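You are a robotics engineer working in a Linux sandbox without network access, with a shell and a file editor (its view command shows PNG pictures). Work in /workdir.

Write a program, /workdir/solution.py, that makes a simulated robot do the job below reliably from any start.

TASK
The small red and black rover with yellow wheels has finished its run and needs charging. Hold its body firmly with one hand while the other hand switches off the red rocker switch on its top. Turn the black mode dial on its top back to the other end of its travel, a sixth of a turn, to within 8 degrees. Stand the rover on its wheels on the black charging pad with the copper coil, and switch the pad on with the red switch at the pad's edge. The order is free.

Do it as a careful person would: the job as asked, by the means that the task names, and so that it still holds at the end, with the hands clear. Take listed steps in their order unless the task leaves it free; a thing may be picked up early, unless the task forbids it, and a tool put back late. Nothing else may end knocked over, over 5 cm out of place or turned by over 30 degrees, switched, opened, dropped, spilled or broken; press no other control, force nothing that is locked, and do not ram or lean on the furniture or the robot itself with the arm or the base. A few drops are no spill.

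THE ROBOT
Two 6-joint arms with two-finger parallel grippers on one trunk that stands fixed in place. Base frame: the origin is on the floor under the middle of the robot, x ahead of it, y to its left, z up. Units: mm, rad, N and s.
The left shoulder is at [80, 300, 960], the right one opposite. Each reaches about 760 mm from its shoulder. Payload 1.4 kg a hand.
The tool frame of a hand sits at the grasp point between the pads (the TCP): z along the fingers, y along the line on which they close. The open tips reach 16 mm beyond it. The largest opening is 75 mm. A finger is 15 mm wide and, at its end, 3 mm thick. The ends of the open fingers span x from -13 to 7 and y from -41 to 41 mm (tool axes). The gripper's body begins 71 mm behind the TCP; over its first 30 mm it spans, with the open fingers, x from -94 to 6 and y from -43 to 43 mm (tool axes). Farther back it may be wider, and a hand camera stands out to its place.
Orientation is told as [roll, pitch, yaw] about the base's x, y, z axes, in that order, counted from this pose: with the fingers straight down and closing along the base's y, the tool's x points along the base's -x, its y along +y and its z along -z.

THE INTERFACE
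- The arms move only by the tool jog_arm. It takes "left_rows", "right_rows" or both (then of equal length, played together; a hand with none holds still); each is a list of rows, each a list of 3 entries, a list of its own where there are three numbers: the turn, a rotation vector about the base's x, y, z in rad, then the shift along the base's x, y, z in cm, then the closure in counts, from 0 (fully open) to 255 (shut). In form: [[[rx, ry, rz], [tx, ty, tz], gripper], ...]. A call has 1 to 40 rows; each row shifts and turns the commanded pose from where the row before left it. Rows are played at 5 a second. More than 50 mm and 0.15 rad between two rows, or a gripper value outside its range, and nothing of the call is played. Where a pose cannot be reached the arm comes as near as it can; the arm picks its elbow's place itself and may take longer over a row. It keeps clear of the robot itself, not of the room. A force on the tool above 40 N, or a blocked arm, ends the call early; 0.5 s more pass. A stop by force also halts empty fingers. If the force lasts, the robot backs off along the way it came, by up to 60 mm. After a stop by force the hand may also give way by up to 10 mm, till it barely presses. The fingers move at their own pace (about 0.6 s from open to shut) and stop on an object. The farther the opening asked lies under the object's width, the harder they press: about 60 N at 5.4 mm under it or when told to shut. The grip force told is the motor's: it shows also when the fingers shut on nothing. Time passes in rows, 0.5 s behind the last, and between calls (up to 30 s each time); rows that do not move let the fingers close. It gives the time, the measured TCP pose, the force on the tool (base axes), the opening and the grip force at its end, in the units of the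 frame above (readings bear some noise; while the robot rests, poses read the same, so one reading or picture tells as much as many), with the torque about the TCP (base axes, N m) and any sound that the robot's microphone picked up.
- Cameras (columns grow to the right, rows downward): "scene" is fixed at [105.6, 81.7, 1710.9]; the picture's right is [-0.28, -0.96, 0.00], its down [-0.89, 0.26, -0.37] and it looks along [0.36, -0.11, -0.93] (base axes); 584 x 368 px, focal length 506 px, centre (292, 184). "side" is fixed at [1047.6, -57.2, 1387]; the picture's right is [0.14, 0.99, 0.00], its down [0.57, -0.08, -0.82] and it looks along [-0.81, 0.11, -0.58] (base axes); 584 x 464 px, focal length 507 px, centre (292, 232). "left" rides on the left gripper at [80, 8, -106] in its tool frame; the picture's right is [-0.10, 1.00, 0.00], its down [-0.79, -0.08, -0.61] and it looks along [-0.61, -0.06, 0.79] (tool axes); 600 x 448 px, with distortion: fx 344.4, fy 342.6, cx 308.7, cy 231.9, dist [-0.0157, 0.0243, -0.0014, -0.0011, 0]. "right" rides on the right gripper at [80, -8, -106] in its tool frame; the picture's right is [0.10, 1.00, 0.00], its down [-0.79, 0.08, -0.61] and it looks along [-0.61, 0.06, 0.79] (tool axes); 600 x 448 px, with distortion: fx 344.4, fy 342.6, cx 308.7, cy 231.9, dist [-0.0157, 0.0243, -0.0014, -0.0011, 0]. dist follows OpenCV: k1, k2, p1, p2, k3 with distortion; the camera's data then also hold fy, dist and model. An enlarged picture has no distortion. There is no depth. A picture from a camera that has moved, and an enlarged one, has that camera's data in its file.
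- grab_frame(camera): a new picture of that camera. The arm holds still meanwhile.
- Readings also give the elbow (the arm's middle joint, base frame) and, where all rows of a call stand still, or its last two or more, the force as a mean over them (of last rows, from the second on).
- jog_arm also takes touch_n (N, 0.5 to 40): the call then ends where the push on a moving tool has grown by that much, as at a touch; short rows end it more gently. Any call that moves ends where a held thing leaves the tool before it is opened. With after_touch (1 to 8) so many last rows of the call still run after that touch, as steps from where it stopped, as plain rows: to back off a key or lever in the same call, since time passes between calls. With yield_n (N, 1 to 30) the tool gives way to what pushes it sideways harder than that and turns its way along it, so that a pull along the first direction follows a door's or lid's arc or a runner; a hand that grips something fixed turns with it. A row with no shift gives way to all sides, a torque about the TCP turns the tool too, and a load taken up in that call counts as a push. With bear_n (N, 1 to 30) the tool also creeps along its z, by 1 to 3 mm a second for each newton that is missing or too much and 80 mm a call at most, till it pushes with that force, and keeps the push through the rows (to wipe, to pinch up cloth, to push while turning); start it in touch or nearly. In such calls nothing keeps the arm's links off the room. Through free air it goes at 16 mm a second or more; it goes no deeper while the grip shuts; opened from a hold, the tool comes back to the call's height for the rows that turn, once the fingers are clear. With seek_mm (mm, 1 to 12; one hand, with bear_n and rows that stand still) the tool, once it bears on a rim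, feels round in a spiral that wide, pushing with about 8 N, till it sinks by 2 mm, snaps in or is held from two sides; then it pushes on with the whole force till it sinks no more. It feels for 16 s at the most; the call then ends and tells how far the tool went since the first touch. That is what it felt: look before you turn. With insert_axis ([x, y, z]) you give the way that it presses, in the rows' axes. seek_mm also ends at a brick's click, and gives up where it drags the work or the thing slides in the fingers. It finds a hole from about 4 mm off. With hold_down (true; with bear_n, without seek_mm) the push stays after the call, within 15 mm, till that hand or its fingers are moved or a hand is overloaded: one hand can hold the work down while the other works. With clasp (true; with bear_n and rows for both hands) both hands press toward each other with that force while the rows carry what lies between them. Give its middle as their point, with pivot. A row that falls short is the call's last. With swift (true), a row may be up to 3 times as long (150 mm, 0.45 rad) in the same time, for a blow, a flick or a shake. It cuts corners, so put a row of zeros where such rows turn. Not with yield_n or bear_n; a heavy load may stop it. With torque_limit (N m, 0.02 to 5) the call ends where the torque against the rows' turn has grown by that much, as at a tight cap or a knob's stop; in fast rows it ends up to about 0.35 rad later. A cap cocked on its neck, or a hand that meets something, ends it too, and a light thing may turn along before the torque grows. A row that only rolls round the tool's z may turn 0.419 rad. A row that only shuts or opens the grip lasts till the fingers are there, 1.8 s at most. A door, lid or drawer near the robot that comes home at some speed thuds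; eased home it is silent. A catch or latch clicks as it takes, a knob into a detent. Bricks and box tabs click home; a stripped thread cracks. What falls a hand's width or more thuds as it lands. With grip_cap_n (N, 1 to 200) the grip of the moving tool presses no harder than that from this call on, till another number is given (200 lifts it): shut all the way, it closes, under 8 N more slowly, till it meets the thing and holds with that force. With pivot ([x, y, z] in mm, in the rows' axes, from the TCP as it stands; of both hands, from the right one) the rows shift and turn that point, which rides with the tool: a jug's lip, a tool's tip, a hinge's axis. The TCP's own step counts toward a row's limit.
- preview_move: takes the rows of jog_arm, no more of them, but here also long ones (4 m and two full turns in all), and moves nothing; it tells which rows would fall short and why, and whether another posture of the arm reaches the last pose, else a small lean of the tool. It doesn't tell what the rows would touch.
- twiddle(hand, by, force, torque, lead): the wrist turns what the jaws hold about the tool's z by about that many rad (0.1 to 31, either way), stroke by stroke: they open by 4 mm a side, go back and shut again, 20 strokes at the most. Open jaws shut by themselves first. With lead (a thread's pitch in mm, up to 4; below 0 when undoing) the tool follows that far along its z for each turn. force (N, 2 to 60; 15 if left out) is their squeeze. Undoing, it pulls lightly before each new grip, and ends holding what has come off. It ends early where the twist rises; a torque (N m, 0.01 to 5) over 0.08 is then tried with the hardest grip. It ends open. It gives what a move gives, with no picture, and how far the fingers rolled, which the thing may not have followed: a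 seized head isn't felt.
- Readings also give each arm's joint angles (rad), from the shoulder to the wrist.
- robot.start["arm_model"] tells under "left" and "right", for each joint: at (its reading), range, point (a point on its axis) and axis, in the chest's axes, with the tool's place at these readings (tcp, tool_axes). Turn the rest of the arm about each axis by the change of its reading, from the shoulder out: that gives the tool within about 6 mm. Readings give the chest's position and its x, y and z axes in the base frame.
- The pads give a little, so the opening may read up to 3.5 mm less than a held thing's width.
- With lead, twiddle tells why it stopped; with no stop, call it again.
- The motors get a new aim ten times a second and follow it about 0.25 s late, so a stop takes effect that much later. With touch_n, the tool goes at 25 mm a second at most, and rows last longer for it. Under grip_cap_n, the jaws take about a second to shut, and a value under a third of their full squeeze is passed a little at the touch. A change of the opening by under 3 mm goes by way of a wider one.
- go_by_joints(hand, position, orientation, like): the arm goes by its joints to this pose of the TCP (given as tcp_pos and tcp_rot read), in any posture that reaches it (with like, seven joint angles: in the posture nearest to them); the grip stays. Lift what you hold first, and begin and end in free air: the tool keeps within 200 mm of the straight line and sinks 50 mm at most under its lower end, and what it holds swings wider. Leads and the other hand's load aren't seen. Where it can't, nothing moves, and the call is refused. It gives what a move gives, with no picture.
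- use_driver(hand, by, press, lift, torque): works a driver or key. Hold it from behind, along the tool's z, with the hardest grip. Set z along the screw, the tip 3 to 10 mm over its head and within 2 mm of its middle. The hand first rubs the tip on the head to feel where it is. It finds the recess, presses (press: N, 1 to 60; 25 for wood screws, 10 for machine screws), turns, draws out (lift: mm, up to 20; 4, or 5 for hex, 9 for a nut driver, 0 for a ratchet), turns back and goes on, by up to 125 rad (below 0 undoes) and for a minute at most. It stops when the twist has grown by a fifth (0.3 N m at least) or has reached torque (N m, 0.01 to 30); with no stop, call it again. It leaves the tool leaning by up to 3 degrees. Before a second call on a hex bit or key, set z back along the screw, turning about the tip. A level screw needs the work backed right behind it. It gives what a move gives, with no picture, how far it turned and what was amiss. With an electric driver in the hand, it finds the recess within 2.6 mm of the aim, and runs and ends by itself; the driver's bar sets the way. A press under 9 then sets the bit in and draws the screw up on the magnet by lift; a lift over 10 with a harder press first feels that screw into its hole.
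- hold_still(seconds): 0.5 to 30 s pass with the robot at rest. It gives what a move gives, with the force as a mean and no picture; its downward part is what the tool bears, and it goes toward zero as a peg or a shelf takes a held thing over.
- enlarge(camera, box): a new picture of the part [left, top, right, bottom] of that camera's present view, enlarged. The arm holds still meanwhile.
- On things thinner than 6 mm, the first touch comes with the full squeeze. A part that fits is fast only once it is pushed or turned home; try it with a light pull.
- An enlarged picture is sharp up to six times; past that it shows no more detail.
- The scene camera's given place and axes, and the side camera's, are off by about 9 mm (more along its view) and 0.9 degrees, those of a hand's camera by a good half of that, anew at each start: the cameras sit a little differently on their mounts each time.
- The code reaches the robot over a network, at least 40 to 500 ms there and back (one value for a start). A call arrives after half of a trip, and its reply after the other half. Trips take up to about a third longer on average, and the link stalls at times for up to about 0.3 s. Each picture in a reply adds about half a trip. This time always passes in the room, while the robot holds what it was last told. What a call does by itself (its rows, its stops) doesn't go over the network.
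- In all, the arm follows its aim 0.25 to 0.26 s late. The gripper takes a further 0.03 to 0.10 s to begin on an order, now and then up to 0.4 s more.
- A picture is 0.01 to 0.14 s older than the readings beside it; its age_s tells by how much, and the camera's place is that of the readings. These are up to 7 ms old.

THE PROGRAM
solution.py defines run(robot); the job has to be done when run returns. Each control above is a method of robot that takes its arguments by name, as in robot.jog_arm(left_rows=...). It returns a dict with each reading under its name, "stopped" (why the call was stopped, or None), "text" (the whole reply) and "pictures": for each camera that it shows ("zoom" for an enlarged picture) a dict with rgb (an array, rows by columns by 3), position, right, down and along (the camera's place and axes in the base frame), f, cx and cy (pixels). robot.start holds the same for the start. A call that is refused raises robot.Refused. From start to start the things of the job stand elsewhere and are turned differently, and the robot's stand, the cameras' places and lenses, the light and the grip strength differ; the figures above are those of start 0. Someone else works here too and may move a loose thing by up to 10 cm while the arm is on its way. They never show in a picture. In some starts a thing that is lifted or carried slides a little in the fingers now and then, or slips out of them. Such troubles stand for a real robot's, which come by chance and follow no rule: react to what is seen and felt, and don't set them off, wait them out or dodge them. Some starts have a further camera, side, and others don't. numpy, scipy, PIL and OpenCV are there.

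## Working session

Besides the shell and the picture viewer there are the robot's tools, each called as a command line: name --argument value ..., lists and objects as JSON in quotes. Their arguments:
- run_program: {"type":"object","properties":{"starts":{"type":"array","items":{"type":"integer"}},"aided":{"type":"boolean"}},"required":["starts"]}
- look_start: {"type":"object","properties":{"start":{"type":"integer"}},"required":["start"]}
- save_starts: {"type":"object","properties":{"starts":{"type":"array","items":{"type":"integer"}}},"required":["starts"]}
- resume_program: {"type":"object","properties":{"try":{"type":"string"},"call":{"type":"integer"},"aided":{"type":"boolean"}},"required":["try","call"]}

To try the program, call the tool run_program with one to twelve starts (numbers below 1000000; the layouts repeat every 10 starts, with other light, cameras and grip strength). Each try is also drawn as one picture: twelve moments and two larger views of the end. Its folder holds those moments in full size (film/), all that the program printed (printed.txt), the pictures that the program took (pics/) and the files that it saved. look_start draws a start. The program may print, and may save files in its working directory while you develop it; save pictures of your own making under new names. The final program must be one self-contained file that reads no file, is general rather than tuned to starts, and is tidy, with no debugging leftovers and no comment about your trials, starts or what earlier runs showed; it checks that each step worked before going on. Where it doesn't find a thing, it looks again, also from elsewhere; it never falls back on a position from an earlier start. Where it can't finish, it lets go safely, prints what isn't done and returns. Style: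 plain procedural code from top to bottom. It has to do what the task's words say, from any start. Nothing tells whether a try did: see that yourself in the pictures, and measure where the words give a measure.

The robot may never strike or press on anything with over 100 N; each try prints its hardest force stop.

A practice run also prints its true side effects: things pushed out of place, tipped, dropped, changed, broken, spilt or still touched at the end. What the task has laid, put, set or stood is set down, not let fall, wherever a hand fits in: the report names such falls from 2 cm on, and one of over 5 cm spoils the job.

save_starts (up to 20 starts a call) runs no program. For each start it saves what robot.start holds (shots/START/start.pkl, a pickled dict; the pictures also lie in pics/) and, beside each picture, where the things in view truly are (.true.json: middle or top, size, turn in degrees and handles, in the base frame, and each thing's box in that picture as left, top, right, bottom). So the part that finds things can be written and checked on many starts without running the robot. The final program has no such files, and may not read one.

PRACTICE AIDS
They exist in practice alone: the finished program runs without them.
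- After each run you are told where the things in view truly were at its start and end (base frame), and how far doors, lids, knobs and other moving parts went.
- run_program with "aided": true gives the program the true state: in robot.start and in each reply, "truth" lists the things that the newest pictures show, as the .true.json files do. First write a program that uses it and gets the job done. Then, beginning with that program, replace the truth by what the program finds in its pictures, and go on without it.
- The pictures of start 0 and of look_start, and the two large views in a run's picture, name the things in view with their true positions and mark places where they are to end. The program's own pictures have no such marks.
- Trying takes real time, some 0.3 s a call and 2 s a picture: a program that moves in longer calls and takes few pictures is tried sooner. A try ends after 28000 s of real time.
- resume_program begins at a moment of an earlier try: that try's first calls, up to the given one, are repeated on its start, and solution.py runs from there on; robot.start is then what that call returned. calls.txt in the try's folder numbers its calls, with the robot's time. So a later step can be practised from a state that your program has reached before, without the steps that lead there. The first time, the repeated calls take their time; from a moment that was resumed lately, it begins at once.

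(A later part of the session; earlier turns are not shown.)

```bash
cd /workdir/dev; ls -la; cat mk.sh; cat p1_geom.py p2_models.py
```

```text
total 6968
drwxr-xr-x 2 agent agent    4096 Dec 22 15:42 .
drwxr-xr-x 8 agent agent    4096 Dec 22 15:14 ..
-rw-r--r-- 1 agent agent    2981 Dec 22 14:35 base.py
-rw-r--r-- 1 agent agent    1889 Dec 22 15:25 dbg.py
-rw-r--r-- 1 agent agent    1743 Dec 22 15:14 e1.py
-rw-r--r-- 1 agent agent    1340 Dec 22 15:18 e2.py
-rw-r--r-- 1 agent agent    1232 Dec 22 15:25 e3.py
-rw-r--r-- 1 agent agent     718 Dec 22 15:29 e4.py
-rw-r--r-- 1 agent agent     678 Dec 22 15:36 e5.py
-rw-r--r-- 1 agent agent    1885 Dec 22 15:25 ecommon.py
-rw-r--r-- 1 agent agent    3979 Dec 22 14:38 feas.py
-rw-r--r-- 1 agent agent  633543 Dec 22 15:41 m.png
-rwxr-xr-x 1 agent agent     140 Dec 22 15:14 mk.sh
-rw-r--r-- 1 agent agent     456 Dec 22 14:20 mont.py
-rw-r--r-- 1 agent agent    1418 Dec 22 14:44 p1_geom.py
-rw-r--r-- 1 agent agent    4129 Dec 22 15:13 p2_models.py
-rw-r--r-- 1 agent agent   11993 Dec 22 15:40 p3_vision.py
-rw-r--r-- 1 agent agent    7393 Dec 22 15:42 p4_arm.py
-rw-r--r-- 1 agent agent   11231 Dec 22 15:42 p5_plan.py
-rw-r--r-- 1 agent agent 3150974 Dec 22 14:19 scenes0.png
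-rw-r--r-- 1 agent agent 3150539 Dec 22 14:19 scenes1.png
-rw-r--r-- 1 agent agent     839 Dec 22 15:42 sim.py
-rw-r--r-- 1 agent agent     964 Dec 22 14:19 summ.py
-rw-r--r-- 1 agent agent     477 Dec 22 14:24 t1.py
-rw-r--r-- 1 agent agent     553 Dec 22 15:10 t10.py
-rw-r--r-- 1 agent agent    2935 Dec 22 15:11 t11.py
-rw-r--r-- 1 agent agent     509 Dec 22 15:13 t12.py
-rw-r--r-- 1 agent agent     518 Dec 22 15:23 t13.py
-rw-r--r-- 1 agent agent     651 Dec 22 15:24 t14.py
-rw-r--r-- 1 agent agent     522 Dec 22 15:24 t15.py
-rw-r--r-- 1 agent agent     807 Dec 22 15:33 t16.py
-rw-r--r-- 1 agent agent     622 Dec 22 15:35 t17.py
-rw-r--r-- 1 agent agent     871 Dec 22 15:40 t18.py
-rw-r--r-- 1 agent agent     477 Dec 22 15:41 t19.py
-rw-r--r-- 1 agent agent    1129 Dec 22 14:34 t2.py
-rw-r--r-- 1 agent agent     395 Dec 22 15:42 t20.py
-rw-r--r-- 1 agent agent     500 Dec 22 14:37 t3.py
-rw-r--r-- 1 agent agent     633 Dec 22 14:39 t4.py
-rw-r--r-- 1 agent agent     883 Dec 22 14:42 t5.py
-rw-r--r-- 1 agent agent     839 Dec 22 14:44 t6.py
-rw-r--r-- 1 agent agent    1040 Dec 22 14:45 t7.py
-rw-r--r-- 1 agent agent    1250 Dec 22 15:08 t8.py
-rw-r--r-- 1 agent agent    1136 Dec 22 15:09 t9.py
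-rw-r--r-- 1 agent agent    1398 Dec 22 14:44 viz.py
#!/bin/bash
cd /workdir/dev; cat p1_geom.py p2_models.py p3_vision.py p4_arm.py "$@" > ../solution.py; python3 -m py_compile ../solution.py
import itertools

import cv2
import numpy as np
from scipy.spatial import ConvexHull
from scipy.spatial.transform import Rotation

# ---------------------------------------------------------------- frames (mm, 4 x 4 matrices)


def frame(position=(0, 0, 0), axes=None):
    result = np.eye(4)
    result[:3, 3] = position
    if axes is not None:
        result[:3, :3] = axes
    return result


def turn(axis, degrees):
    return frame(axes=Rotation.from_euler(axis, degrees, degrees=True).as_matrix())


def inv(pose):
    return frame(-pose[:3, :3].T @ pose[:3, 3], pose[:3, :3].T)


def place(pose, points):
    return np.asarray(points, float) @ pose[:3, :3].T + pose[:3, 3]


def unit(vector):
    return vector / np.linalg.norm(vector, axis=-1, keepdims=True)


def gap(start, end):
    """The shift and the rotation vector that lead from one pose to another."""
    return end[:3, 3] - start[:3, 3], Rotation.from_matrix(end[:3, :3] @ start[:3, :3].T).as_rotvec()


def nudged(pose, shift, rotation=(0, 0, 0)):
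    return frame(pose[:3, 3] + shift, Rotation.from_rotvec(rotation).as_matrix() @ pose[:3, :3])


def yaw_of(pose):
    return np.degrees(np.arctan2(pose[1, 0], pose[0, 0]))


def tilt_of(pose):
    return np.degrees(np.arccos(np.clip(pose[2, 2], -1, 1)))


def standing(x, y, z, yaw):
    return frame((x, y, z)) @ turn("z", yaw)


def wrapped(degrees):
    return (degrees + 180) % 360 - 180


# ---------------------------------------------------------------- what the things look like

BLACK, GREY, WHITE, MAT = (45, 45, 47), (150, 150, 150), (225, 225, 225), (185, 187, 185)
RED, GREEN, YELLOW, COPPER = (185, 35, 35), (50, 165, 75), (205, 165, 30), (150, 95, 55)
SLATE, ORANGE = (62, 63, 67), (230, 100, 30)


def solid(points, colour):
    points = np.array(points, float)
    planes = np.unique(ConvexHull(points).equations.round(5), axis=0)
    return {"points": points, "planes": planes, "colour": colour}


def block(x, y, z, colour, bevel=0):
    points = []
    for signs in itertools.product((0, 1), repeat=3):
        corner = np.array([x[signs[0]], y[signs[1]], z[signs[2]]], float)
        inward = bevel * (1 - 2 * np.array(signs))
        points += [corner + inward * (1 - np.eye(3)[k]) for k in range(3 if bevel else 1)]
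    return solid(points, colour)


def drum(axis, centre, radius, span, colour, sides=20):
    angles = np.arange(sides) * 2 * np.pi / sides
    ring = np.c_[np.cos(angles), np.sin(angles)] * radius + centre
    return solid(np.vstack([np.insert(ring, axis, end, axis=1) for end in span]), colour)


def label(x, y, z, width, height):
    return block((x - width / 2, x + width / 2), (y - height / 2, y + height / 2), (z - 1, z + 0.1), WHITE)


def rocker(pivot, raised):
    """A rocker along y whose end on the side `raised` (+1 or -1) stands up."""
    profile = [(-14.3, 2), (14.3, 2), (-14.6, 6), (12.0, 11.8)]
    return solid([np.add(pivot, (x, raised * y, z)) for x in (-9, 9) for y, z in profile], RED)


# The rover's frame lies on the ground under the middle of its deck: x to its left, y to its rear.
DECK_TOP, BELLY, HALF_WIDTH, HALF_LENGTH, AXLE_Y = 54.0, 20.0, 55.0, 85.0, -35.0
ROVER_SWITCH, ROVER_LAMP = np.array([-33.0, -40, 54]), np.array([0.0, -75.5, 55])
DIAL, DIAL_RADIUS, DIAL_TOP = np.array([0.0, 40, 54]), 13.0, 72.0
ROVER_PARTS = [
    block((-55, 55), (-85, 85), (46, 54), BLACK, 1),
    block((-55, 55), (-85, 85), (20, 46), RED, 5),
    drum(2, DIAL[:2], DIAL_RADIUS, (54, DIAL_TOP), BLACK),
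    drum(2, (25, -50), 11.5, (54, 56), GREY),
    drum(2, (25, -50), 8.7, (56, 61.5), GREEN),
    drum(2, (0, 65), 13, (8, 20), GREY),
    label(25.2, -67.8, 54, 14.6, 7), label(-33, -63.9, 54, 31, 6.6), label(0.3, 14.1, 54, 35, 9),
    label(13.1, 61.4, 54, 12, 6), label(-12.3, 61.4, 54, 16.5, 6),
]
for side in (-1, 1):
    ROVER_PARTS += [
        drum(0, (AXLE_Y, 32), 31.5, (side * 56, side * 78), BLACK, 28),
        drum(0, (AXLE_Y, 32), 23, (side * 78, side * 80), YELLOW),
        drum(1, (side * 13, 34), 8, (-96, -85), GREY, 12),
    ]
ROVER_ON = ROVER_PARTS + [rocker(ROVER_SWITCH, -1)]
ROVER_OFF = ROVER_PARTS + [rocker(ROVER_SWITCH, 1)]

# The pad's frame lies on the table under the coil, with the switch box on its -x side.
PAD_TOP, PAD_HALF = 3.0, 120.0
PAD_SWITCH, PAD_LAMP = np.array([-150.0, 20, 30]), np.array([-150.0, -42, 31])
PAD_PARTS = [
    block((-120, 120), (-120, 120), (0, 3), SLATE),
    block((-180, -120), (-60, 60), (0, 30), SLATE, 4),
    drum(2, (0, 0), 62.5, (2, 3.1), COPPER, 40),
    drum(2, (0, 0), 29.5, (2, 3.2), SLATE, 24),
    label(0, -90.3, 3, 88, 15), label(-150, -4, 30, 32, 6.6),
]
PAD_OFF = PAD_PARTS + [rocker(PAD_SWITCH, 1)]
PAD_ON = PAD_PARTS + [rocker(PAD_SWITCH, -1)]

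# A finger, section by section: distance behind its tip, its -x edge, its inner and its outer face.
TIP = 16.0
FINGER = [(0, -5.8, 0, 2.7), (26.7, -30.7, 1, 7.5), (55, -52.4, 2.1, 19.4), (70, -76, 2.5, 27)]


def fingers(opening, sections, grow=0.0):
    """Both fingers in the tool frame, grown by a margin."""
    return [solid([(x, side * (opening / 2 + y), TIP - back + grow * (back == 0))
                   for back, edge, inner, outer in piece
                   for x in (6 + grow, edge - grow) for y in (inner - grow, outer + grow)], BLACK)
            for side in (-1, 1) for piece in zip(sections, sections[1:])]


def gripper(opening, grow):
    reach = max(opening / 2 + 27, 43) + grow
    body = block((-100 - grow, 6 + grow), (-reach, reach), (-90, -50 + grow), BLACK)
    return fingers(opening, FINGER, grow) + [body]
```

```bash
cd /workdir/dev; cat p3_vision.py
```

```text
# ---------------------------------------------------------------- fitting a model to a picture


def as_view(picture):
    """A picture without lens distortion, with its camera's pose."""
    image, f, cx, cy = picture["rgb"], picture["f"], picture["cx"], picture["cy"]
    if picture.get("dist") is not None:
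        lens = np.array([[f, 0, cx], [0, picture.get("fy", f), cy], [0, 0, 1]])
        pinhole = np.array([[f, 0, cx], [0, f, cy], [0, 0, 1]])
        maps = cv2.initUndistortRectifyMap(lens, np.array(picture["dist"], float), None, pinhole,
                                           image.shape[1::-1], cv2.CV_32FC1)
        image = cv2.remap(image, *maps, cv2.INTER_LINEAR, borderMode=cv2.BORDER_REPLICATE)
    axes = Rotation.from_matrix(np.c_[picture["right"], picture["down"], picture["along"]]).as_matrix()
    return {"image": image.astype(np.float32), "f": f, "centre": np.array([cx, cy]) - 0.5,
            "pose": frame(picture["position"], axes), "screens": []}


def to_pixels(view, points):
    local = place(inv(view["pose"]), points)
    return view["f"] * local[..., :2] / np.maximum(local[..., 2:], 1) + view["centre"]


def to_rays(view, pixels):
    flat = (np.asarray(pixels, float) - view["centre"]) / view["f"]
    return np.concatenate([flat, np.ones_like(flat[..., :1])], -1) @ view["pose"][:3, :3].T


def colours_at(image, pixels):
    grid = np.asarray(pixels, np.float32)
    return cv2.remap(image, grid[..., 0], grid[..., 1], cv2.INTER_LINEAR, borderMode=cv2.BORDER_REPLICATE)


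def cast(parts, pose, origin, rays):
    """Which part each ray meets first (-1: none), and how far along the ray."""
    origin, rays = place(inv(pose), origin), rays @ pose[:3, :3]
    first, depth = np.full(len(rays), -1), np.full(len(rays), np.inf)
    for index, part in enumerate(parts):
        slope = rays @ part["planes"][:, :3].T + 1e-12
        along = -(origin @ part["planes"][:, :3].T + part["planes"][:, 3]) / slope
        enter = np.where(slope < 0, along, 0).max(1)
        hit = (enter < np.where(slope > 0, along, np.inf).min(1)) & (enter < depth)
        first[hit], depth[hit] = index, enter[hit]
    return first, depth


def in_sight(view, points):
    """Which points lie in the picture and are not hidden by one of the view's screens."""
    pixels, eye = to_pixels(view, points), view["pose"][:3, 3]
    seen = ((pixels > 3) & (pixels < np.array(view["image"].shape[1::-1]) - 4)).all(1)
    seen &= (points - eye) @ view["pose"][:3, 2] > 10
    for parts, pose in view["screens"]:
        seen[seen] = cast(parts, pose, eye, points[seen] - eye)[1] > 1
    return seen


def outline(view, parts, pose, ground):
    """Visible points on the parts' outlines: their places, image normals and steps in colour."""
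    points, normals, owners = [], [], []
    for index, part in enumerate(parts):
        corners = place(pose, part["points"])
        if place(inv(view["pose"]), corners)[:, 2].min() < 5:
            continue
        pixels = to_pixels(view, corners)
        ring = cv2.convexHull(pixels.astype(np.float32), returnPoints=False)[:, 0]
        a, b = ring, np.roll(ring, -1)
        sides = pixels[b] - pixels[a]
        lengths = np.linalg.norm(sides, axis=1)
        ends = np.cumsum(lengths)
        marks = np.arange(1, ends[-1], max(3, ends[-1] / 260))
        k = np.searchsorted(ends, marks)
        share = (1 - (ends[k] - marks) / lengths[k])[:, None]
        points.append(corners[a[k]] * (1 - share) + corners[b[k]] * share)
        normals.append(unit(sides[k])[:, ::-1] * (1, -1))
        owners.append(np.full(len(k), index))
    if not points:
        return np.zeros((0, 3)), np.zeros((0, 2)), np.zeros((0, 3))
    points, normals, owners = np.vstack(points), np.vstack(normals), np.concatenate(owners)
    seen = in_sight(view, points)
    points, normals, owners = points[seen], normals[seen], owners[seen]
    pixels, eye = to_pixels(view, points), view["pose"][:3, 3]
    inner = cast(parts, pose, eye, to_rays(view, pixels - 1.5 * normals))[0]
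    outer, depth = cast(parts, pose, eye, to_rays(view, pixels + 1.5 * normals))
    palette = np.array([part["colour"] for part in parts] + [ground], float)
    steps = palette[inner] - palette[outer]
    own_depth = (points - eye) @ view["pose"][:3, 2]
    keep = (inner == owners) & (np.linalg.norm(steps, axis=1) > 50) & (depth > own_depth * (1 - 12 / view["f"]))
    return points[keep], normals[keep], steps[keep]


HUES = np.array([[0.4, 0.4, 0.4], [1, -1, 0], [0.4, 0.4, -0.8]]).T


def edge_candidates(image, pixels, normals, steps, reach, stride):
    """Along each normal: where the picture's colour steps the way the model's does, and how clearly."""
    offsets = np.arange(-int(reach / stride) - 2, int(reach / stride) + 3) * stride
    line = colours_at(image, pixels[:, None] + offsets[:, None] * normals[:, None])
    found = (line[:, :-2] - line[:, 2:]) @ HUES
    along = np.einsum("ijk,ik->ij", found, unit(steps @ HUES))
    strength = np.maximum(along, 0) * (along / (np.linalg.norm(found, axis=2) + 1)) ** 4
    before, here, after = strength[:, :-2], strength[:, 1:-1], strength[:, 2:]
    peak = (here >= before) & (here > after)
    where = offsets[2:-2] + stride * np.clip(0.5 * (after - before) / (2 * here - before - after + 1e-6), -0.5, 0.5)
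    return where, peak * here ** 2 / (here ** 2 + 25.0 ** 2)


def fit(view, parts, guess, slack, blur_mm=7.0, ground=MAT):
    """Refines a pose on the picture's edges. slack: how far (mm, degrees) the guess may be off.

    Gives the pose and the share of the outline that the picture confirms."""
    pose, share = guess, 0.0
    middle = np.mean(parts[0]["points"], axis=0)
    stiffness = np.repeat([1 / slack[0] ** 2, 1 / np.radians(slack[1]) ** 2], 3)
    spread = max(2.0, blur_mm * view["f"] / np.linalg.norm(place(guess, middle) - view["pose"][:3, 3]))
    spreads = np.r_[np.geomspace(spread, 1.5, 2 + int(2 * np.log2(spread / 1.5))), 1.2]
    for spread in spreads:
        points, normals, steps = outline(view, parts, pose, ground)
        if len(points) < 40:
            return guess, 0.0
        stride = max(1.0, spread / 4)
        image = cv2.GaussianBlur(view["image"], (0, 0), 0.7 * stride)
        pixels, own = to_pixels(view, points), place(inv(pose), points)
        where, clarity = edge_candidates(image, pixels, normals, steps, 3 * spread + 1, stride)
        for _ in range(6):
            points, pivot = place(pose, own), place(pose, middle)
            local = place(inv(view["pose"]), points)
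            miss = where - np.sum((to_pixels(view, points) - pixels) * normals, 1)[:, None]
            belief = clarity * np.exp(-0.5 * (miss / spread) ** 2)
            total = belief.sum(1)
            weight = total / (total + 0.15) * 50 / len(points) / spread ** 2
            pull = (belief * miss).sum(1) / (total + 1e-9)
            slope = np.c_[normals, -np.sum(normals * local[:, :2], 1) / local[:, 2]] * view["f"] / local[:, 2:]
            slope = slope @ view["pose"][:3, :3].T
            slope = np.c_[slope, np.cross(points - pivot, slope)]
            back = np.r_[place(guess, middle) - pivot, gap(pose, guess)[1]]
            step = np.linalg.solve(slope.T @ (slope * weight[:, None]) + np.diag(stiffness),
                                   slope.T @ (weight * pull) + stiffness * back)
            pose = nudged(frame(pivot), step[:3], step[3:]) @ frame(-pivot) @ pose
        share = np.mean((clarity * (np.abs(miss) < 2)).max(1) > 0.3)
    return pose, share


def traits(colours):
    """How red, green, orange and dark each colour is, from 0 to 1."""
    red, green, blue = np.moveaxis(np.asarray(colours, np.float32) + 12, -1, 0)
    rise = lambda value, low, high: np.clip((value - low) / (high - low), 0, 1)
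    warm, yellow = np.log(red / green), np.log(green / blue)
    return np.stack([rise(warm, 0.3, 0.8) * rise(warm - 2 * yellow, 0, 0.4),
                     rise(-warm, 0.2, 0.6),
                     rise(warm, 0.12, 0.3) * rise(yellow, 0.1, 0.25),
                     rise(-np.maximum(red, green), -170, -110)], -1).astype(np.float32)


def search(view, parts, guess, level, radius, yaws, cell=3.0):
    """Looks for a standing thing round a guess, by matching its top view at the height `level`.

    Gives the best few poses, each with its score (1: a perfect match)."""
    half = int(max(np.abs(part["points"][:, :2]).max() for part in parts) * 1.15 / cell) + 2
    spots = lambda n: np.stack(np.meshgrid(*[np.arange(-n, n + 1) * cell] * 2), -1)
    plan = spots(half).reshape(-1, 2)
    first, depth = cast(parts, np.eye(4), np.array([0, 0, 1e5]), np.c_[plan, np.full(len(plan), level - 1e5)] / 1e5)
    looks = traits([part["colour"] for part in parts] + [MAT])[first].reshape(2 * half + 1, -1, 4)
    mask = (first >= 0).reshape(2 * half + 1, -1, 1).astype(np.float32)
    mask[..., 0] *= cv2.dilate(looks[..., 3], np.ones((9, 9), np.uint8)) > 0
    wanted = cv2.GaussianBlur(looks * mask, (0, 0), 1.2)
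    sums = wanted.sum((0, 1))
    kernel = wanted * (sums > 5) / (sums + 1e-6)
    around = np.dstack([mask[..., 0]] * 3 + [cv2.dilate(mask, np.ones((9, 9), np.uint8)) - mask[..., 0]])
    kernel -= around / around.sum((0, 1)) * (1, 1, 1, 0.5)
    perfect = (kernel * wanted).sum()

    reach = half + int(radius / cell)
    ground = place(guess, np.dstack([spots(reach), np.full((2 * reach + 1,) * 2, level)]))
    image = cv2.GaussianBlur(view["image"], (0, 0), max(0.3, 0.4 * cell * view["f"] / np.linalg.norm(guess[:3, 3] - view["pose"][:3, 3])))
    seen = in_sight(view, ground.reshape(-1, 3)).reshape(2 * reach + 1, -1, 1)
    scene = cv2.GaussianBlur(traits(colours_at(image, to_pixels(view, ground))) * seen, (0, 0), 1.2)
    results = []
    for yaw in yaws:
        turned = cv2.warpAffine(kernel, cv2.getRotationMatrix2D((half, half), -float(yaw), 1), kernel.shape[:2])
        _, score, _, (i, j) = cv2.minMaxLoc(cv2.matchTemplate(scene, turned, cv2.TM_CCORR))
        results.append((score / perfect, guess @ standing((i + half - reach) * cell, (j + half - reach) * cell, 0, yaw)))
    best = []
    for score, pose in sorted(results, key=lambda item: -item[0]):
        if all(np.linalg.norm(gap(pose, other)[0]) > 20 or np.linalg.norm(gap(pose, other)[1]) > 0.3 for _, other in best):
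            best.append((score, pose))
    return best[:3]


def find_fingers(view, tool, opening):
    """Where the fingers stand in a hand camera's picture, and the share of their outline seen."""
    parts, roots = fingers(opening, FINGER[:3]), fingers(opening, FINGER[2:], 1.5)
    points, normals, _ = outline(dict(view, screens=[(roots, tool)]), parts, tool, MAT)
    shifts = np.array(list(itertools.product(np.arange(-16.5, 17, 1.5), repeat=3)))
    pixels = to_pixels(view, points[::3] + shifts[:, None])
    light = cv2.GaussianBlur(np.log(view["image"].mean(2) + 20), (0, 0), 1.5)
    contrast = colours_at(light, pixels + 2.5 * normals[::3]) - colours_at(light, pixels - 2.5 * normals[::3])
    guess = nudged(tool, shifts[np.clip(contrast, -0.5, 0.5).mean(1).argmax()])
    return fit(dict(view, screens=[(roots, guess)]), parts, guess, (3, 0.5), 1.0)


def find_cones(view, pad):
    """The places of the orange cones in the arena, in the pad's frame."""
    cell = 3.0
    grid = np.stack(np.meshgrid(np.arange(-185, 450, cell), np.arange(-175, 900, cell), 14.0), -1)[:, :, 0]
    points = place(pad, grid)
    red, green, blue = np.moveaxis(colours_at(view["image"], to_pixels(view, points)) + 12, -1, 0)
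    orange = (red > 1.55 * green) & (green > 1.4 * blue) & in_sight(view, points.reshape(-1, 3)).reshape(red.shape)
    orange &= np.abs(grid[..., :2]).max(-1) > PAD_HALF
    blobs = cv2.morphologyEx(orange.astype(np.uint8), cv2.MORPH_OPEN, np.ones((3, 3), np.uint8))
    _, _, sizes, centres = cv2.connectedComponentsWithStats(cv2.dilate(blobs, np.ones((5, 5), np.uint8)))
    return [grid[0, 0, :2] + centre * cell for size, centre in zip(sizes[1:, 4], centres[1:]) if size * cell ** 2 > 1200]
```

```bash
cd /workdir/dev; cat p4_arm.py p5_plan.py
```

```text
# ---------------------------------------------------------------- the arms' kinematics

DOWNWARD = frame(axes=np.diag([-1.0, 1, -1]))
JOINTS = [0, 1, 3, 4, 5, 6]
FULL_OPENING = 75.0


def new_hand(robot, side):
    """Everything that is known about one arm."""
    model = robot.start["arm_model"][side]
    chest = frame(robot.start["chest position"], np.transpose(robot.start["chest axes"]))
    tool_axes = Rotation.from_matrix(np.transpose(model["tool_axes"])).as_matrix()
    hand = {"side": side, "sign": 1 if side == "left" else -1, "gape": FULL_OPENING,
            "sag": np.zeros(6), "lead": np.zeros(6), "push": np.zeros(6),
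            "home": np.array(model["at"])[JOINTS], "limits": np.array(model["range"])[JOINTS],
            "pivots": place(chest, model["point"])[JOINTS],
            "axes": unit(np.array(model["axis"])[JOINTS] @ chest[:3, :3].T),
            "home_pose": chest @ frame(model["tcp"], tool_axes)}
    note(hand, robot.start)
    hand["aim"] = hand["pose"]
    return hand


def note(hand, reply):
    side = hand["side"]
    hand["pose"] = frame(reply[side + "_tcp_pos"], Rotation.from_euler("xyz", reply[side + "_tcp_rot"]).as_matrix()) @ DOWNWARD
    hand["joints"] = inverse(hand, hand["pose"], np.array(reply[side + "_joint angles"])[JOINTS])[0][0]
    hand["opening"], hand["force"] = reply[side + "_grip_width"], np.array(reply[side + "_force"])


def forward(hand, joints):
    """For rows of joint angles: the tool's poses, and the joints' places and axes."""
    link = np.tile(np.eye(4), (len(joints), 1, 1))
    pivots, axes = [], []
    for pivot, axis, angles in zip(hand["pivots"], hand["axes"], (joints - hand["home"]).T):
        pivots.append(link[:, :3, :3] @ pivot + link[:, :3, 3])
        axes.append(link[:, :3, :3] @ axis)
        step = np.tile(np.eye(4), (len(joints), 1, 1))
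        step[:, :3, :3] = Rotation.from_rotvec(angles[:, None] * axis).as_matrix()
        step[:, :3, 3] = pivot - step[:, :3, :3] @ pivot
        link = link @ step
    return link @ hand["home_pose"], np.stack(pivots, 1), np.stack(axes, 1)


def joint_steps(hand, joints, poses):
    """The joint steps that bring the tool to the poses (to first order), and how far off it is."""
    tools, pivots, axes = forward(hand, joints)
    miss = np.c_[(poses[:, :3, 3] - tools[:, :3, 3]) / 200,
                 Rotation.from_matrix(poses[:, :3, :3] @ tools[:, :3, :3].transpose(0, 2, 1)).as_rotvec()]
    slope = np.concatenate([np.cross(axes, tools[:, None, :3, 3] - pivots) / 200, axes], 2)
    steps = np.linalg.solve(slope @ slope.transpose(0, 2, 1) + 1e-3 * np.eye(6), slope @ miss[..., None])
    return steps[..., 0], np.linalg.norm(miss, axis=1)


def inverse(hand, poses, near=None):
    """Joint angles for the poses, and how far they stay from the arm's limits (below 0: out of reach)."""
    poses = np.reshape(poses, (-1, 4, 4))
    joints = np.tile(hand["home"] if near is None else near, (len(poses), 1))
    if near is None:
        wrists = poses[:, :3, 3] - 167 * poses[:, :3, 2] - 44 * poses[:, :3, 0] - hand["pivots"][0]
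        joints[:, 0] = np.arctan2(wrists[:, 1], wrists[:, 0]) * hand["axes"][0, 2]
        joints[:, 3] = 0.3
    low, high = hand["limits"].T
    miss, busy = np.ones(len(poses)), np.arange(len(poses))
    for _ in range(25):
        steps, miss[busy] = joint_steps(hand, joints[busy], poses[busy])
        steps *= np.minimum(1, 0.5 / (np.abs(steps).max(1, keepdims=True) + 1e-9))
        joints[busy] = np.clip(joints[busy] + steps, low, high)
        busy = busy[miss[busy] > 3e-4]
        if not len(busy):
            break
    room = np.minimum(joints - (low + (0, 0, 0.25, 0, 0.2, 0)), high - (0, 0, 0, 0, 0.2, 0) - joints).min(1)
    return joints, np.where(miss < 2e-3, room, -1)


# ---------------------------------------------------------------- moving the soft arms

FRICTION = np.array([3, 13, 5, 4, 6, 4]) * 1e-3
LEAD_GAIN = np.array([1, 3, 1, 1, 1.5, 1])
STIFFNESS = np.array([80, 80, 80, 10, 10, 10]) * 1e3


class Trouble(Exception):
    """A step did not work."""


def give(hand, joints):
    """How far the joints give way to the force and torque (N, N mm) that the tool is to exert."""
    tools, pivots, axes = forward(hand, joints[None])
    return np.c_[np.cross(axes[0], tools[0, :3, 3] - pivots[0]), axes[0]] @ hand["push"] / STIFFNESS


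def follow(robot, hand, path, **changes):
    """Plays joint angles, one set a row, aiming ahead of each joint by its sag and its friction.

    The hand's `gape` (the opening asked for) and `push` may be changed along the way."""
    ramps = {name: np.linspace(hand[name], value, len(path) + 1)[1:] for name, value in changes.items()}
    rows = []
    for index, (last, joints) in enumerate(zip([hand["joints"], *path], path)):
        hand.update({name: ramp[index] for name, ramp in ramps.items()})
        hand["lead"] = np.clip(hand["lead"] + LEAD_GAIN * (joints - last), -FRICTION, FRICTION)
        aim = forward(hand, (joints + hand["sag"] + hand["lead"] + give(hand, joints))[None])[0][0]
        shift, rotation = gap(hand["aim"], aim)
        count = int(max(np.linalg.norm(shift) / 45, np.linalg.norm(rotation) / 0.14)) + 1
        closure = round(255 * (1 - hand["gape"] / FULL_OPENING))
        rows += [[(rotation / count).tolist(), (shift / count / 10).tolist(), closure]] * count
        hand["aim"] = aim
    for first in range(0, len(rows), 40):
        reply = robot.jog_arm(**{hand["side"] + "_rows": rows[first:first + 40]})
        note(hand, reply)
        trace(hand, reply)  # DEBUG
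        if reply["stopped"]:
            hand.update(aim=hand["pose"], sag=np.zeros(6), lead=np.zeros(6), push=np.zeros(6))
            raise Trouble(f"the {hand['side']} arm was {reply['stopped']}")


def line(start, end, pace):
    """Poses from the one after `start` to `end`, at most `pace` mm (or a like turn) apart."""
    shift, rotation = gap(start, end)
    count = int(max(np.linalg.norm(shift), 250 * np.linalg.norm(rotation)) / pace) + 1
    return [nudged(start, shift * share, rotation * share) for share in np.arange(1, count + 1) / count]


def glide(robot, hand, targets, pace, **changes):
    """Moves the tool in straight lines through the targets."""
    path = [hand["joints"]]
    for start, end in zip([hand["pose"], *targets], targets):
        for pose in line(start, end, pace):
            path.append(inverse(hand, pose, path[-1])[0][0])
    follow(robot, hand, path[1:], **changes)


def learn_sag(hand):
    """Takes whatever lag the push and the joints' friction cannot explain for sag."""
    lag = inverse(hand, hand["aim"], hand["joints"])[0][0] - hand["joints"] - give(hand, hand["joints"])
    hand["sag"] = np.clip(np.clip(hand["sag"], lag - FRICTION, lag + FRICTION), -0.15, 0.15)
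    hand["lead"] = np.clip(lag - hand["sag"], -FRICTION, FRICTION)


def settle(robot, hand, target, within=2.0, tries=4):
    """Works off the lag of a tool that should be at the target. Tells whether it got there."""
    for attempt in range(tries + 1):
        shift, rotation = gap(hand["pose"], target)
        close = np.linalg.norm(shift) < within and np.linalg.norm(rotation) < within / 100
        log("    settle", shift, np.degrees(rotation), (hand["sag"] * 1000).round())  # DEBUG
        if close or attempt == tries:
            return close
        learn_sag(hand)
        glide(robot, hand, [target], 8)


# ---------------------------------------------------------------- keeping clear

# Balls (x, y, z, radius) in the tool frame that wrap the gripper's body, its motor and its camera.
HAND_BALLS = np.array([(x, y, -80, 12) for x in (-86, -44, -2) for y in (-32, 0, 32)]
                      + [(-44, 0, z, 32) for z in (-110, -135, -160, -180)]
                      + [(-88, 0, -100, 18), (10, 0, -120, 12), (45, 0, -120, 12), (86, 0, -118, 24)])
# The arena's rim behind and beside the pad, and the pad's switch box, in the pad's frame.
FIXTURES = [((-208, -198, -50), (-190, 1500, 80)), ((-208, -198, -50), (1500, -180, 80)), ((-180, -60, 0), (-120, 60, 42))]
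ROVER_BOXES = [((-55, -96, 0), (55, 85, 54)), ((-80, -67, 0), (80, -3, 66)), ((-13, 27, 0), (13, 53, 74))]
ROVER_RIM = np.array([(side * x, y, 20) for side in (-1, 1) for x, y in ((20, -96), (55, -85), (80, -67), (80, -3), (55, 40), (55, 85))])
CONE_HEIGHT, CONE_FOOT = 89.0, 43.0


def balls(hand, joints, opening):
    """Balls that wrap an arm at each of the joint settings. Those of the fingers have no radius."""
    tools, pivots, _ = forward(hand, joints)
    own = np.vstack([[(x, side * (opening / 2 + outer), TIP - back, 0) for back, edge, _, outer in FINGER
                      for x in (6, edge / 2, edge) for side in (-1, 1)], HAND_BALLS])
    centres = own[:, :3] @ tools[:, :3, :3].transpose(0, 2, 1) + tools[:, None, :3, 3]
    outward = unit(pivots[:, 4] - (tools @ (-44, 0, -167, 1))[:, :3])
    links = [pivots[:, 4] + 8 * outward, pivots[:, 4] + 26 * outward, (pivots[:, 3] + pivots[:, 4]) / 2]
    links += [pivots[:, 3] + share * (pivots[:, 2] - pivots[:, 3]) for share in (0, 0.25, 0.5, 0.75, 1)]
    return np.concatenate([centres, np.stack(links, 1)], 1), np.r_[own[:, 3], 36, 36, 38, 45, 42, 42, 42, 45]


def box_distance(points, boxes):
    beyond = np.array([np.maximum(np.subtract(low, points), np.subtract(points, high)) for low, high in boxes])
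    return (np.linalg.norm(np.maximum(beyond, 0), axis=-1) + np.minimum(beyond.max(-1), 0)).min(0)


def room_distance(world, points):
    """How far points are from the rim, the pad's switch box and the cones."""
    local = place(inv(world["pad"]), points)
    distance = box_distance(local, FIXTURES)
    for cone in world["cones"]:
        width = np.interp(local[..., 2], (8, 16, CONE_HEIGHT), (CONE_FOOT, 25, 10))
        aside, above = np.linalg.norm(local[..., :2] - cone, axis=-1) - width, local[..., 2] - CONE_HEIGHT
        distance = np.minimum(distance, np.where(above > 0, np.hypot(np.maximum(aside, 0), above), aside))
    return distance


def rover_distance(rover, points):
    """How far points are from the rover and from the ground it stands on."""
    return np.minimum(box_distance(place(inv(rover), points), ROVER_BOXES), points[..., 2] - rover[2, 3])


def rate(hand, world, courses, opening, rovers=None):
    """Scores equally long lists of tool poses by their least clearance (mm) and their room in the joints.

    With `rovers`, the rover's pose at each step, all but the fingers must keep off the rover too."""
    joints, room = inverse(hand, np.array(courses))
    centres, radii = balls(hand, joints, opening)
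    scores = np.minimum((room_distance(world, centres) - radii).min(1), 250 * room - 10).reshape(len(courses), -1)
    for step, rover in enumerate([] if rovers is None else rovers):
        distances = rover_distance(rover, centres.reshape(*scores.shape, -1, 3)[:, step]) - radii
        scores[:, step] = np.minimum(scores[:, step], distances[:, radii > 0].min(1) + 12)
    jumps = np.abs(np.diff(joints.reshape(*scores.shape, 6), axis=1)).max((1, 2), initial=0)
    return np.where(jumps < 1.2, scores.min(1), -100)


def travel(robot, hand, world, target, **changes):
    """Takes the tool to a pose in free air, raising the arm as far as it takes to pass over things."""
    goal, room = inverse(hand, target)
    if room[0] < 0:
        raise Trouble(f"the {hand['side']} arm cannot reach where it is needed")
    best = None
    for lifts in sorted(itertools.product((0, 0.1, 0.2, 0.35), repeat=2), key=sum):
        stops = np.array([hand["joints"], hand["joints"], goal[0], goal[0]])
        stops[1:3, 1] -= lifts
        path = np.vstack([np.linspace(start, end, int(np.abs((end - start) * JOINT_WEIGHTS).max() / 0.05) + 2)[1:]
                          for start, end in zip(stops, stops[1:])])
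        centres, radii = balls(hand, np.vstack([stops[:1], path]), FULL_OPENING)
        distances = (np.minimum(room_distance(world, centres), rover_distance(world["rover"], centres)) - radii).min(1)
        steps = np.arange(len(distances))
        wanted = np.minimum(60, np.minimum(distances[0] + 4 * steps, distances[-1] + 4 * steps[::-1]) - 4)
        margin = (distances - wanted).min()
        if best is None or margin > best[0]:
            best = margin, path
        if margin >= 0:
            break
    log("  travel", hand["side"], lifts, round(best[0]), len(best[1]), goal[0].round(2).tolist())  # DEBUG
    follow(robot, hand, best[1], **changes)


JOINT_WEIGHTS = np.array([1, 1, 0.7, 0.5, 0.5, 0.4])

# ---------------------------------------------------------------- ways to take hold of the rover

CASTER = np.array([0.0, 63, 0])
GRIP_DEPTH, ENTRY_PITCH, HELD_PITCH, CARRY_HEIGHT = 32.0, 20.0, 11.0, 16.0
TIPPED = frame((0, AXLE_Y, 32)) @ turn("x", HELD_PITCH) @ frame((0, -AXLE_Y, -32))


def pinch(slant):
    """A grip on the body's rear edge beside the caster, with one finger on the deck and one under the belly."""
    ahead = (GRIP_DEPTH - HALF_LENGTH + CASTER[1] + 31 * np.sin(np.radians(slant))) / np.cos(np.radians(slant))
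    tips = frame(CASTER) @ turn("z", slant) @ frame((31, -ahead, (BELLY + DECK_TOP) / 2))
    return tips @ turn("x", 90) @ turn("z", 180) @ frame((0, 0, -TIP))


PINCHES = [pinch(slant) for slant in (0, 15, 30)]


def way_in(grip):
    """The hand's poses in the rover's frame: on the lookout, behind the edge, round it, and holding it.

    The open hand points down to lay its lower finger along the table. Closing raises the rover's rear."""
    heading = grip[:3, 2]
    inside = nudged(grip @ frame((0, 0, TIP)) @ turn("x", -ENTRY_PITCH) @ frame((0, 0, -TIP)), (0, 0, 3))
    return [nudged(inside, (0, 0, 75) - 55 * heading), nudged(inside, -58 * heading), inside, TIPPED @ grip]


def carry_path(start, end, pace):
    return line(nudged(start, (0, 0, CARRY_HEIGHT)), nudged(end, (0, 0, CARRY_HEIGHT)), pace)


def berths(hand, world):
    """For each grip: its score on the pad, and the rover's best pose there."""
    poses = [world["pad"] @ standing(0, 0, PAD_TOP, yaw) for yaw in range(-180, 180, 4)]
    scores = [rate(hand, world, [pose @ way_in(grip) for pose in poses], FULL_OPENING) for grip in PINCHES]
    return [(score.max(), poses[score.argmax()]) for score in scores]


def rate_pinches(hand, world, rovers, ends):
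    """For each pose of the rover and each grip: how well it can be picked up and put on the pad."""
    scores = rate(hand, world, [rover @ way_in(grip) for rover in rovers for grip in PINCHES], FULL_OPENING)
    return np.minimum(scores.reshape(len(rovers), -1), [score for score, _ in ends])


# ---------------------------------------------------------------- ways to nudge the rover and to press keys


def rolled(rover, angle, distance):
    """The rover after a turn about the middle of its axle and a run ahead, both in the level."""
    pivot = place(rover, (0, AXLE_Y, 32))
    turned = frame(pivot) @ turn("z", angle) @ frame(-pivot) @ rover
    return nudged(turned, -distance * unit(turned[:3, 1] * (1, 1, 0)))


def from_above(hand, tip, yaw):
    """The pose that puts the shut fingertips at `tip`, leaning outward as far as the reach needs."""
    outward = (tip - hand["pivots"][0]) * (1, 1, 0)
    lean = np.radians(np.clip(0.21 * (np.linalg.norm(outward) - 430), 0, 50))
    return nudged(standing(*tip, yaw) @ DOWNWARD, (0, 0, 0), np.cross(unit(outward), (0, 0, 1)) * lean) @ frame((0, 0, -TIP))


FINGER_EDGES = np.array([(x, side * (2.7 + 0.2 * back), TIP - back)
                         for back in range(0, 40, 2) for x in (6, -6 - 0.93 * back) for side in (-1, 1)])


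def pushed_face(angle):
    """Where to push the rover, and the face's normal: beside its rear for a turn, else from behind."""
    if angle == 0:
        return np.array([0, HALF_LENGTH, 36]), np.array([0.0, 1, 0])
    return np.array([np.sign(angle) * HALF_WIDTH, 60, 36]), np.array([np.sign(angle), 0, 0])


def pusher(hand, rover, face, spin, away=0.0):
    """The pose in which the shut fingers lie against a face of the rover, or `away` from it."""
    spot, normal = face
    pose = from_above(hand, place(rover, spot), yaw_of(rover) + spin)
    edges = place(inv(rover) @ pose, FINGER_EDGES)
    overlap = ((spot - edges[edges[:, 2] < DECK_TOP]) @ normal).max()
    return nudged(pose, rover[:3, :3] @ normal * (overlap + away))


def rate_push(hand, world, rover, angle, distance):
    """The score of a push, and the best turn of the hand for it."""
    rovers = [rolled(rover, angle * share, distance * share) for share in np.linspace(0, 1, 5)]
    face, spins = pushed_face(angle), (0, -90, 90, 180)
    courses = [[nudged(pusher(hand, rover, face, spin, 16), (0, 0, 70)), pusher(hand, rover, face, spin, 16)]
               + [pusher(hand, pose, face, spin) for pose in rovers] for spin in spins]
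    scores = np.minimum(rate(hand, world, courses, 0, [rover, rover] + rovers), (40, 38, 36, 34))
    sweep = [room_distance(world, place(pose, ROVER_RIM)).min() for pose in rovers]
    return min(scores.max(), min(sweep[1:]) + max(10, 30 - sweep[0])), spins[scores.argmax()]


def plan_nudge(hand, world, ends):
    """The first push (angle, distance, spin) of the simplest way to bring the rover to where it can be gripped."""
    plans = [[push for push in ((first, 0), (0, distance), (last, 0)) if any(push)]
             for first in range(-120, 121, 10) for distance in range(0, 321, 40)
             for last in ((-45, -30, -15, 0, 15, 30, 45) if distance else (0,))]
    plans = [plan for plan in plans if plan]
    stages = [list(itertools.accumulate(plan, lambda pose, push: rolled(pose, *push), initial=world["rover"])) for plan in plans]
    values = np.minimum(rate_pinches(hand, world, [poses[-1] for poses in stages], ends).max(1), 55)
    efforts = np.array([sum(9 + 0.08 * abs(angle) + 0.03 * distance for angle, distance in plan) for plan in plans])
    best = None
    for index in np.argsort(efforts - values)[:150]:
        if values[index] < 28 or best is not None and values[index] - efforts[index] <= best[0]:
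            continue
        ratings = [rate_push(hand, world, pose, *push) for pose, push in zip(stages[index], plans[index])]
        worst = min(score for score, _ in ratings)
        value = values[index] - efforts[index] - 2 * max(0, 28 - worst)
        if worst > 12 and (best is None or value > best[0]):
            best = value, (*plans[index][0], ratings[0][1])
            log("  plan", plans[index], round(values[index]), [(round(a), b) for a, b in ratings], brief(stages[index][-1]))  # DEBUG
    if best is None:
        raise Trouble("there is no room to get at the rover")
    return best[1]
```

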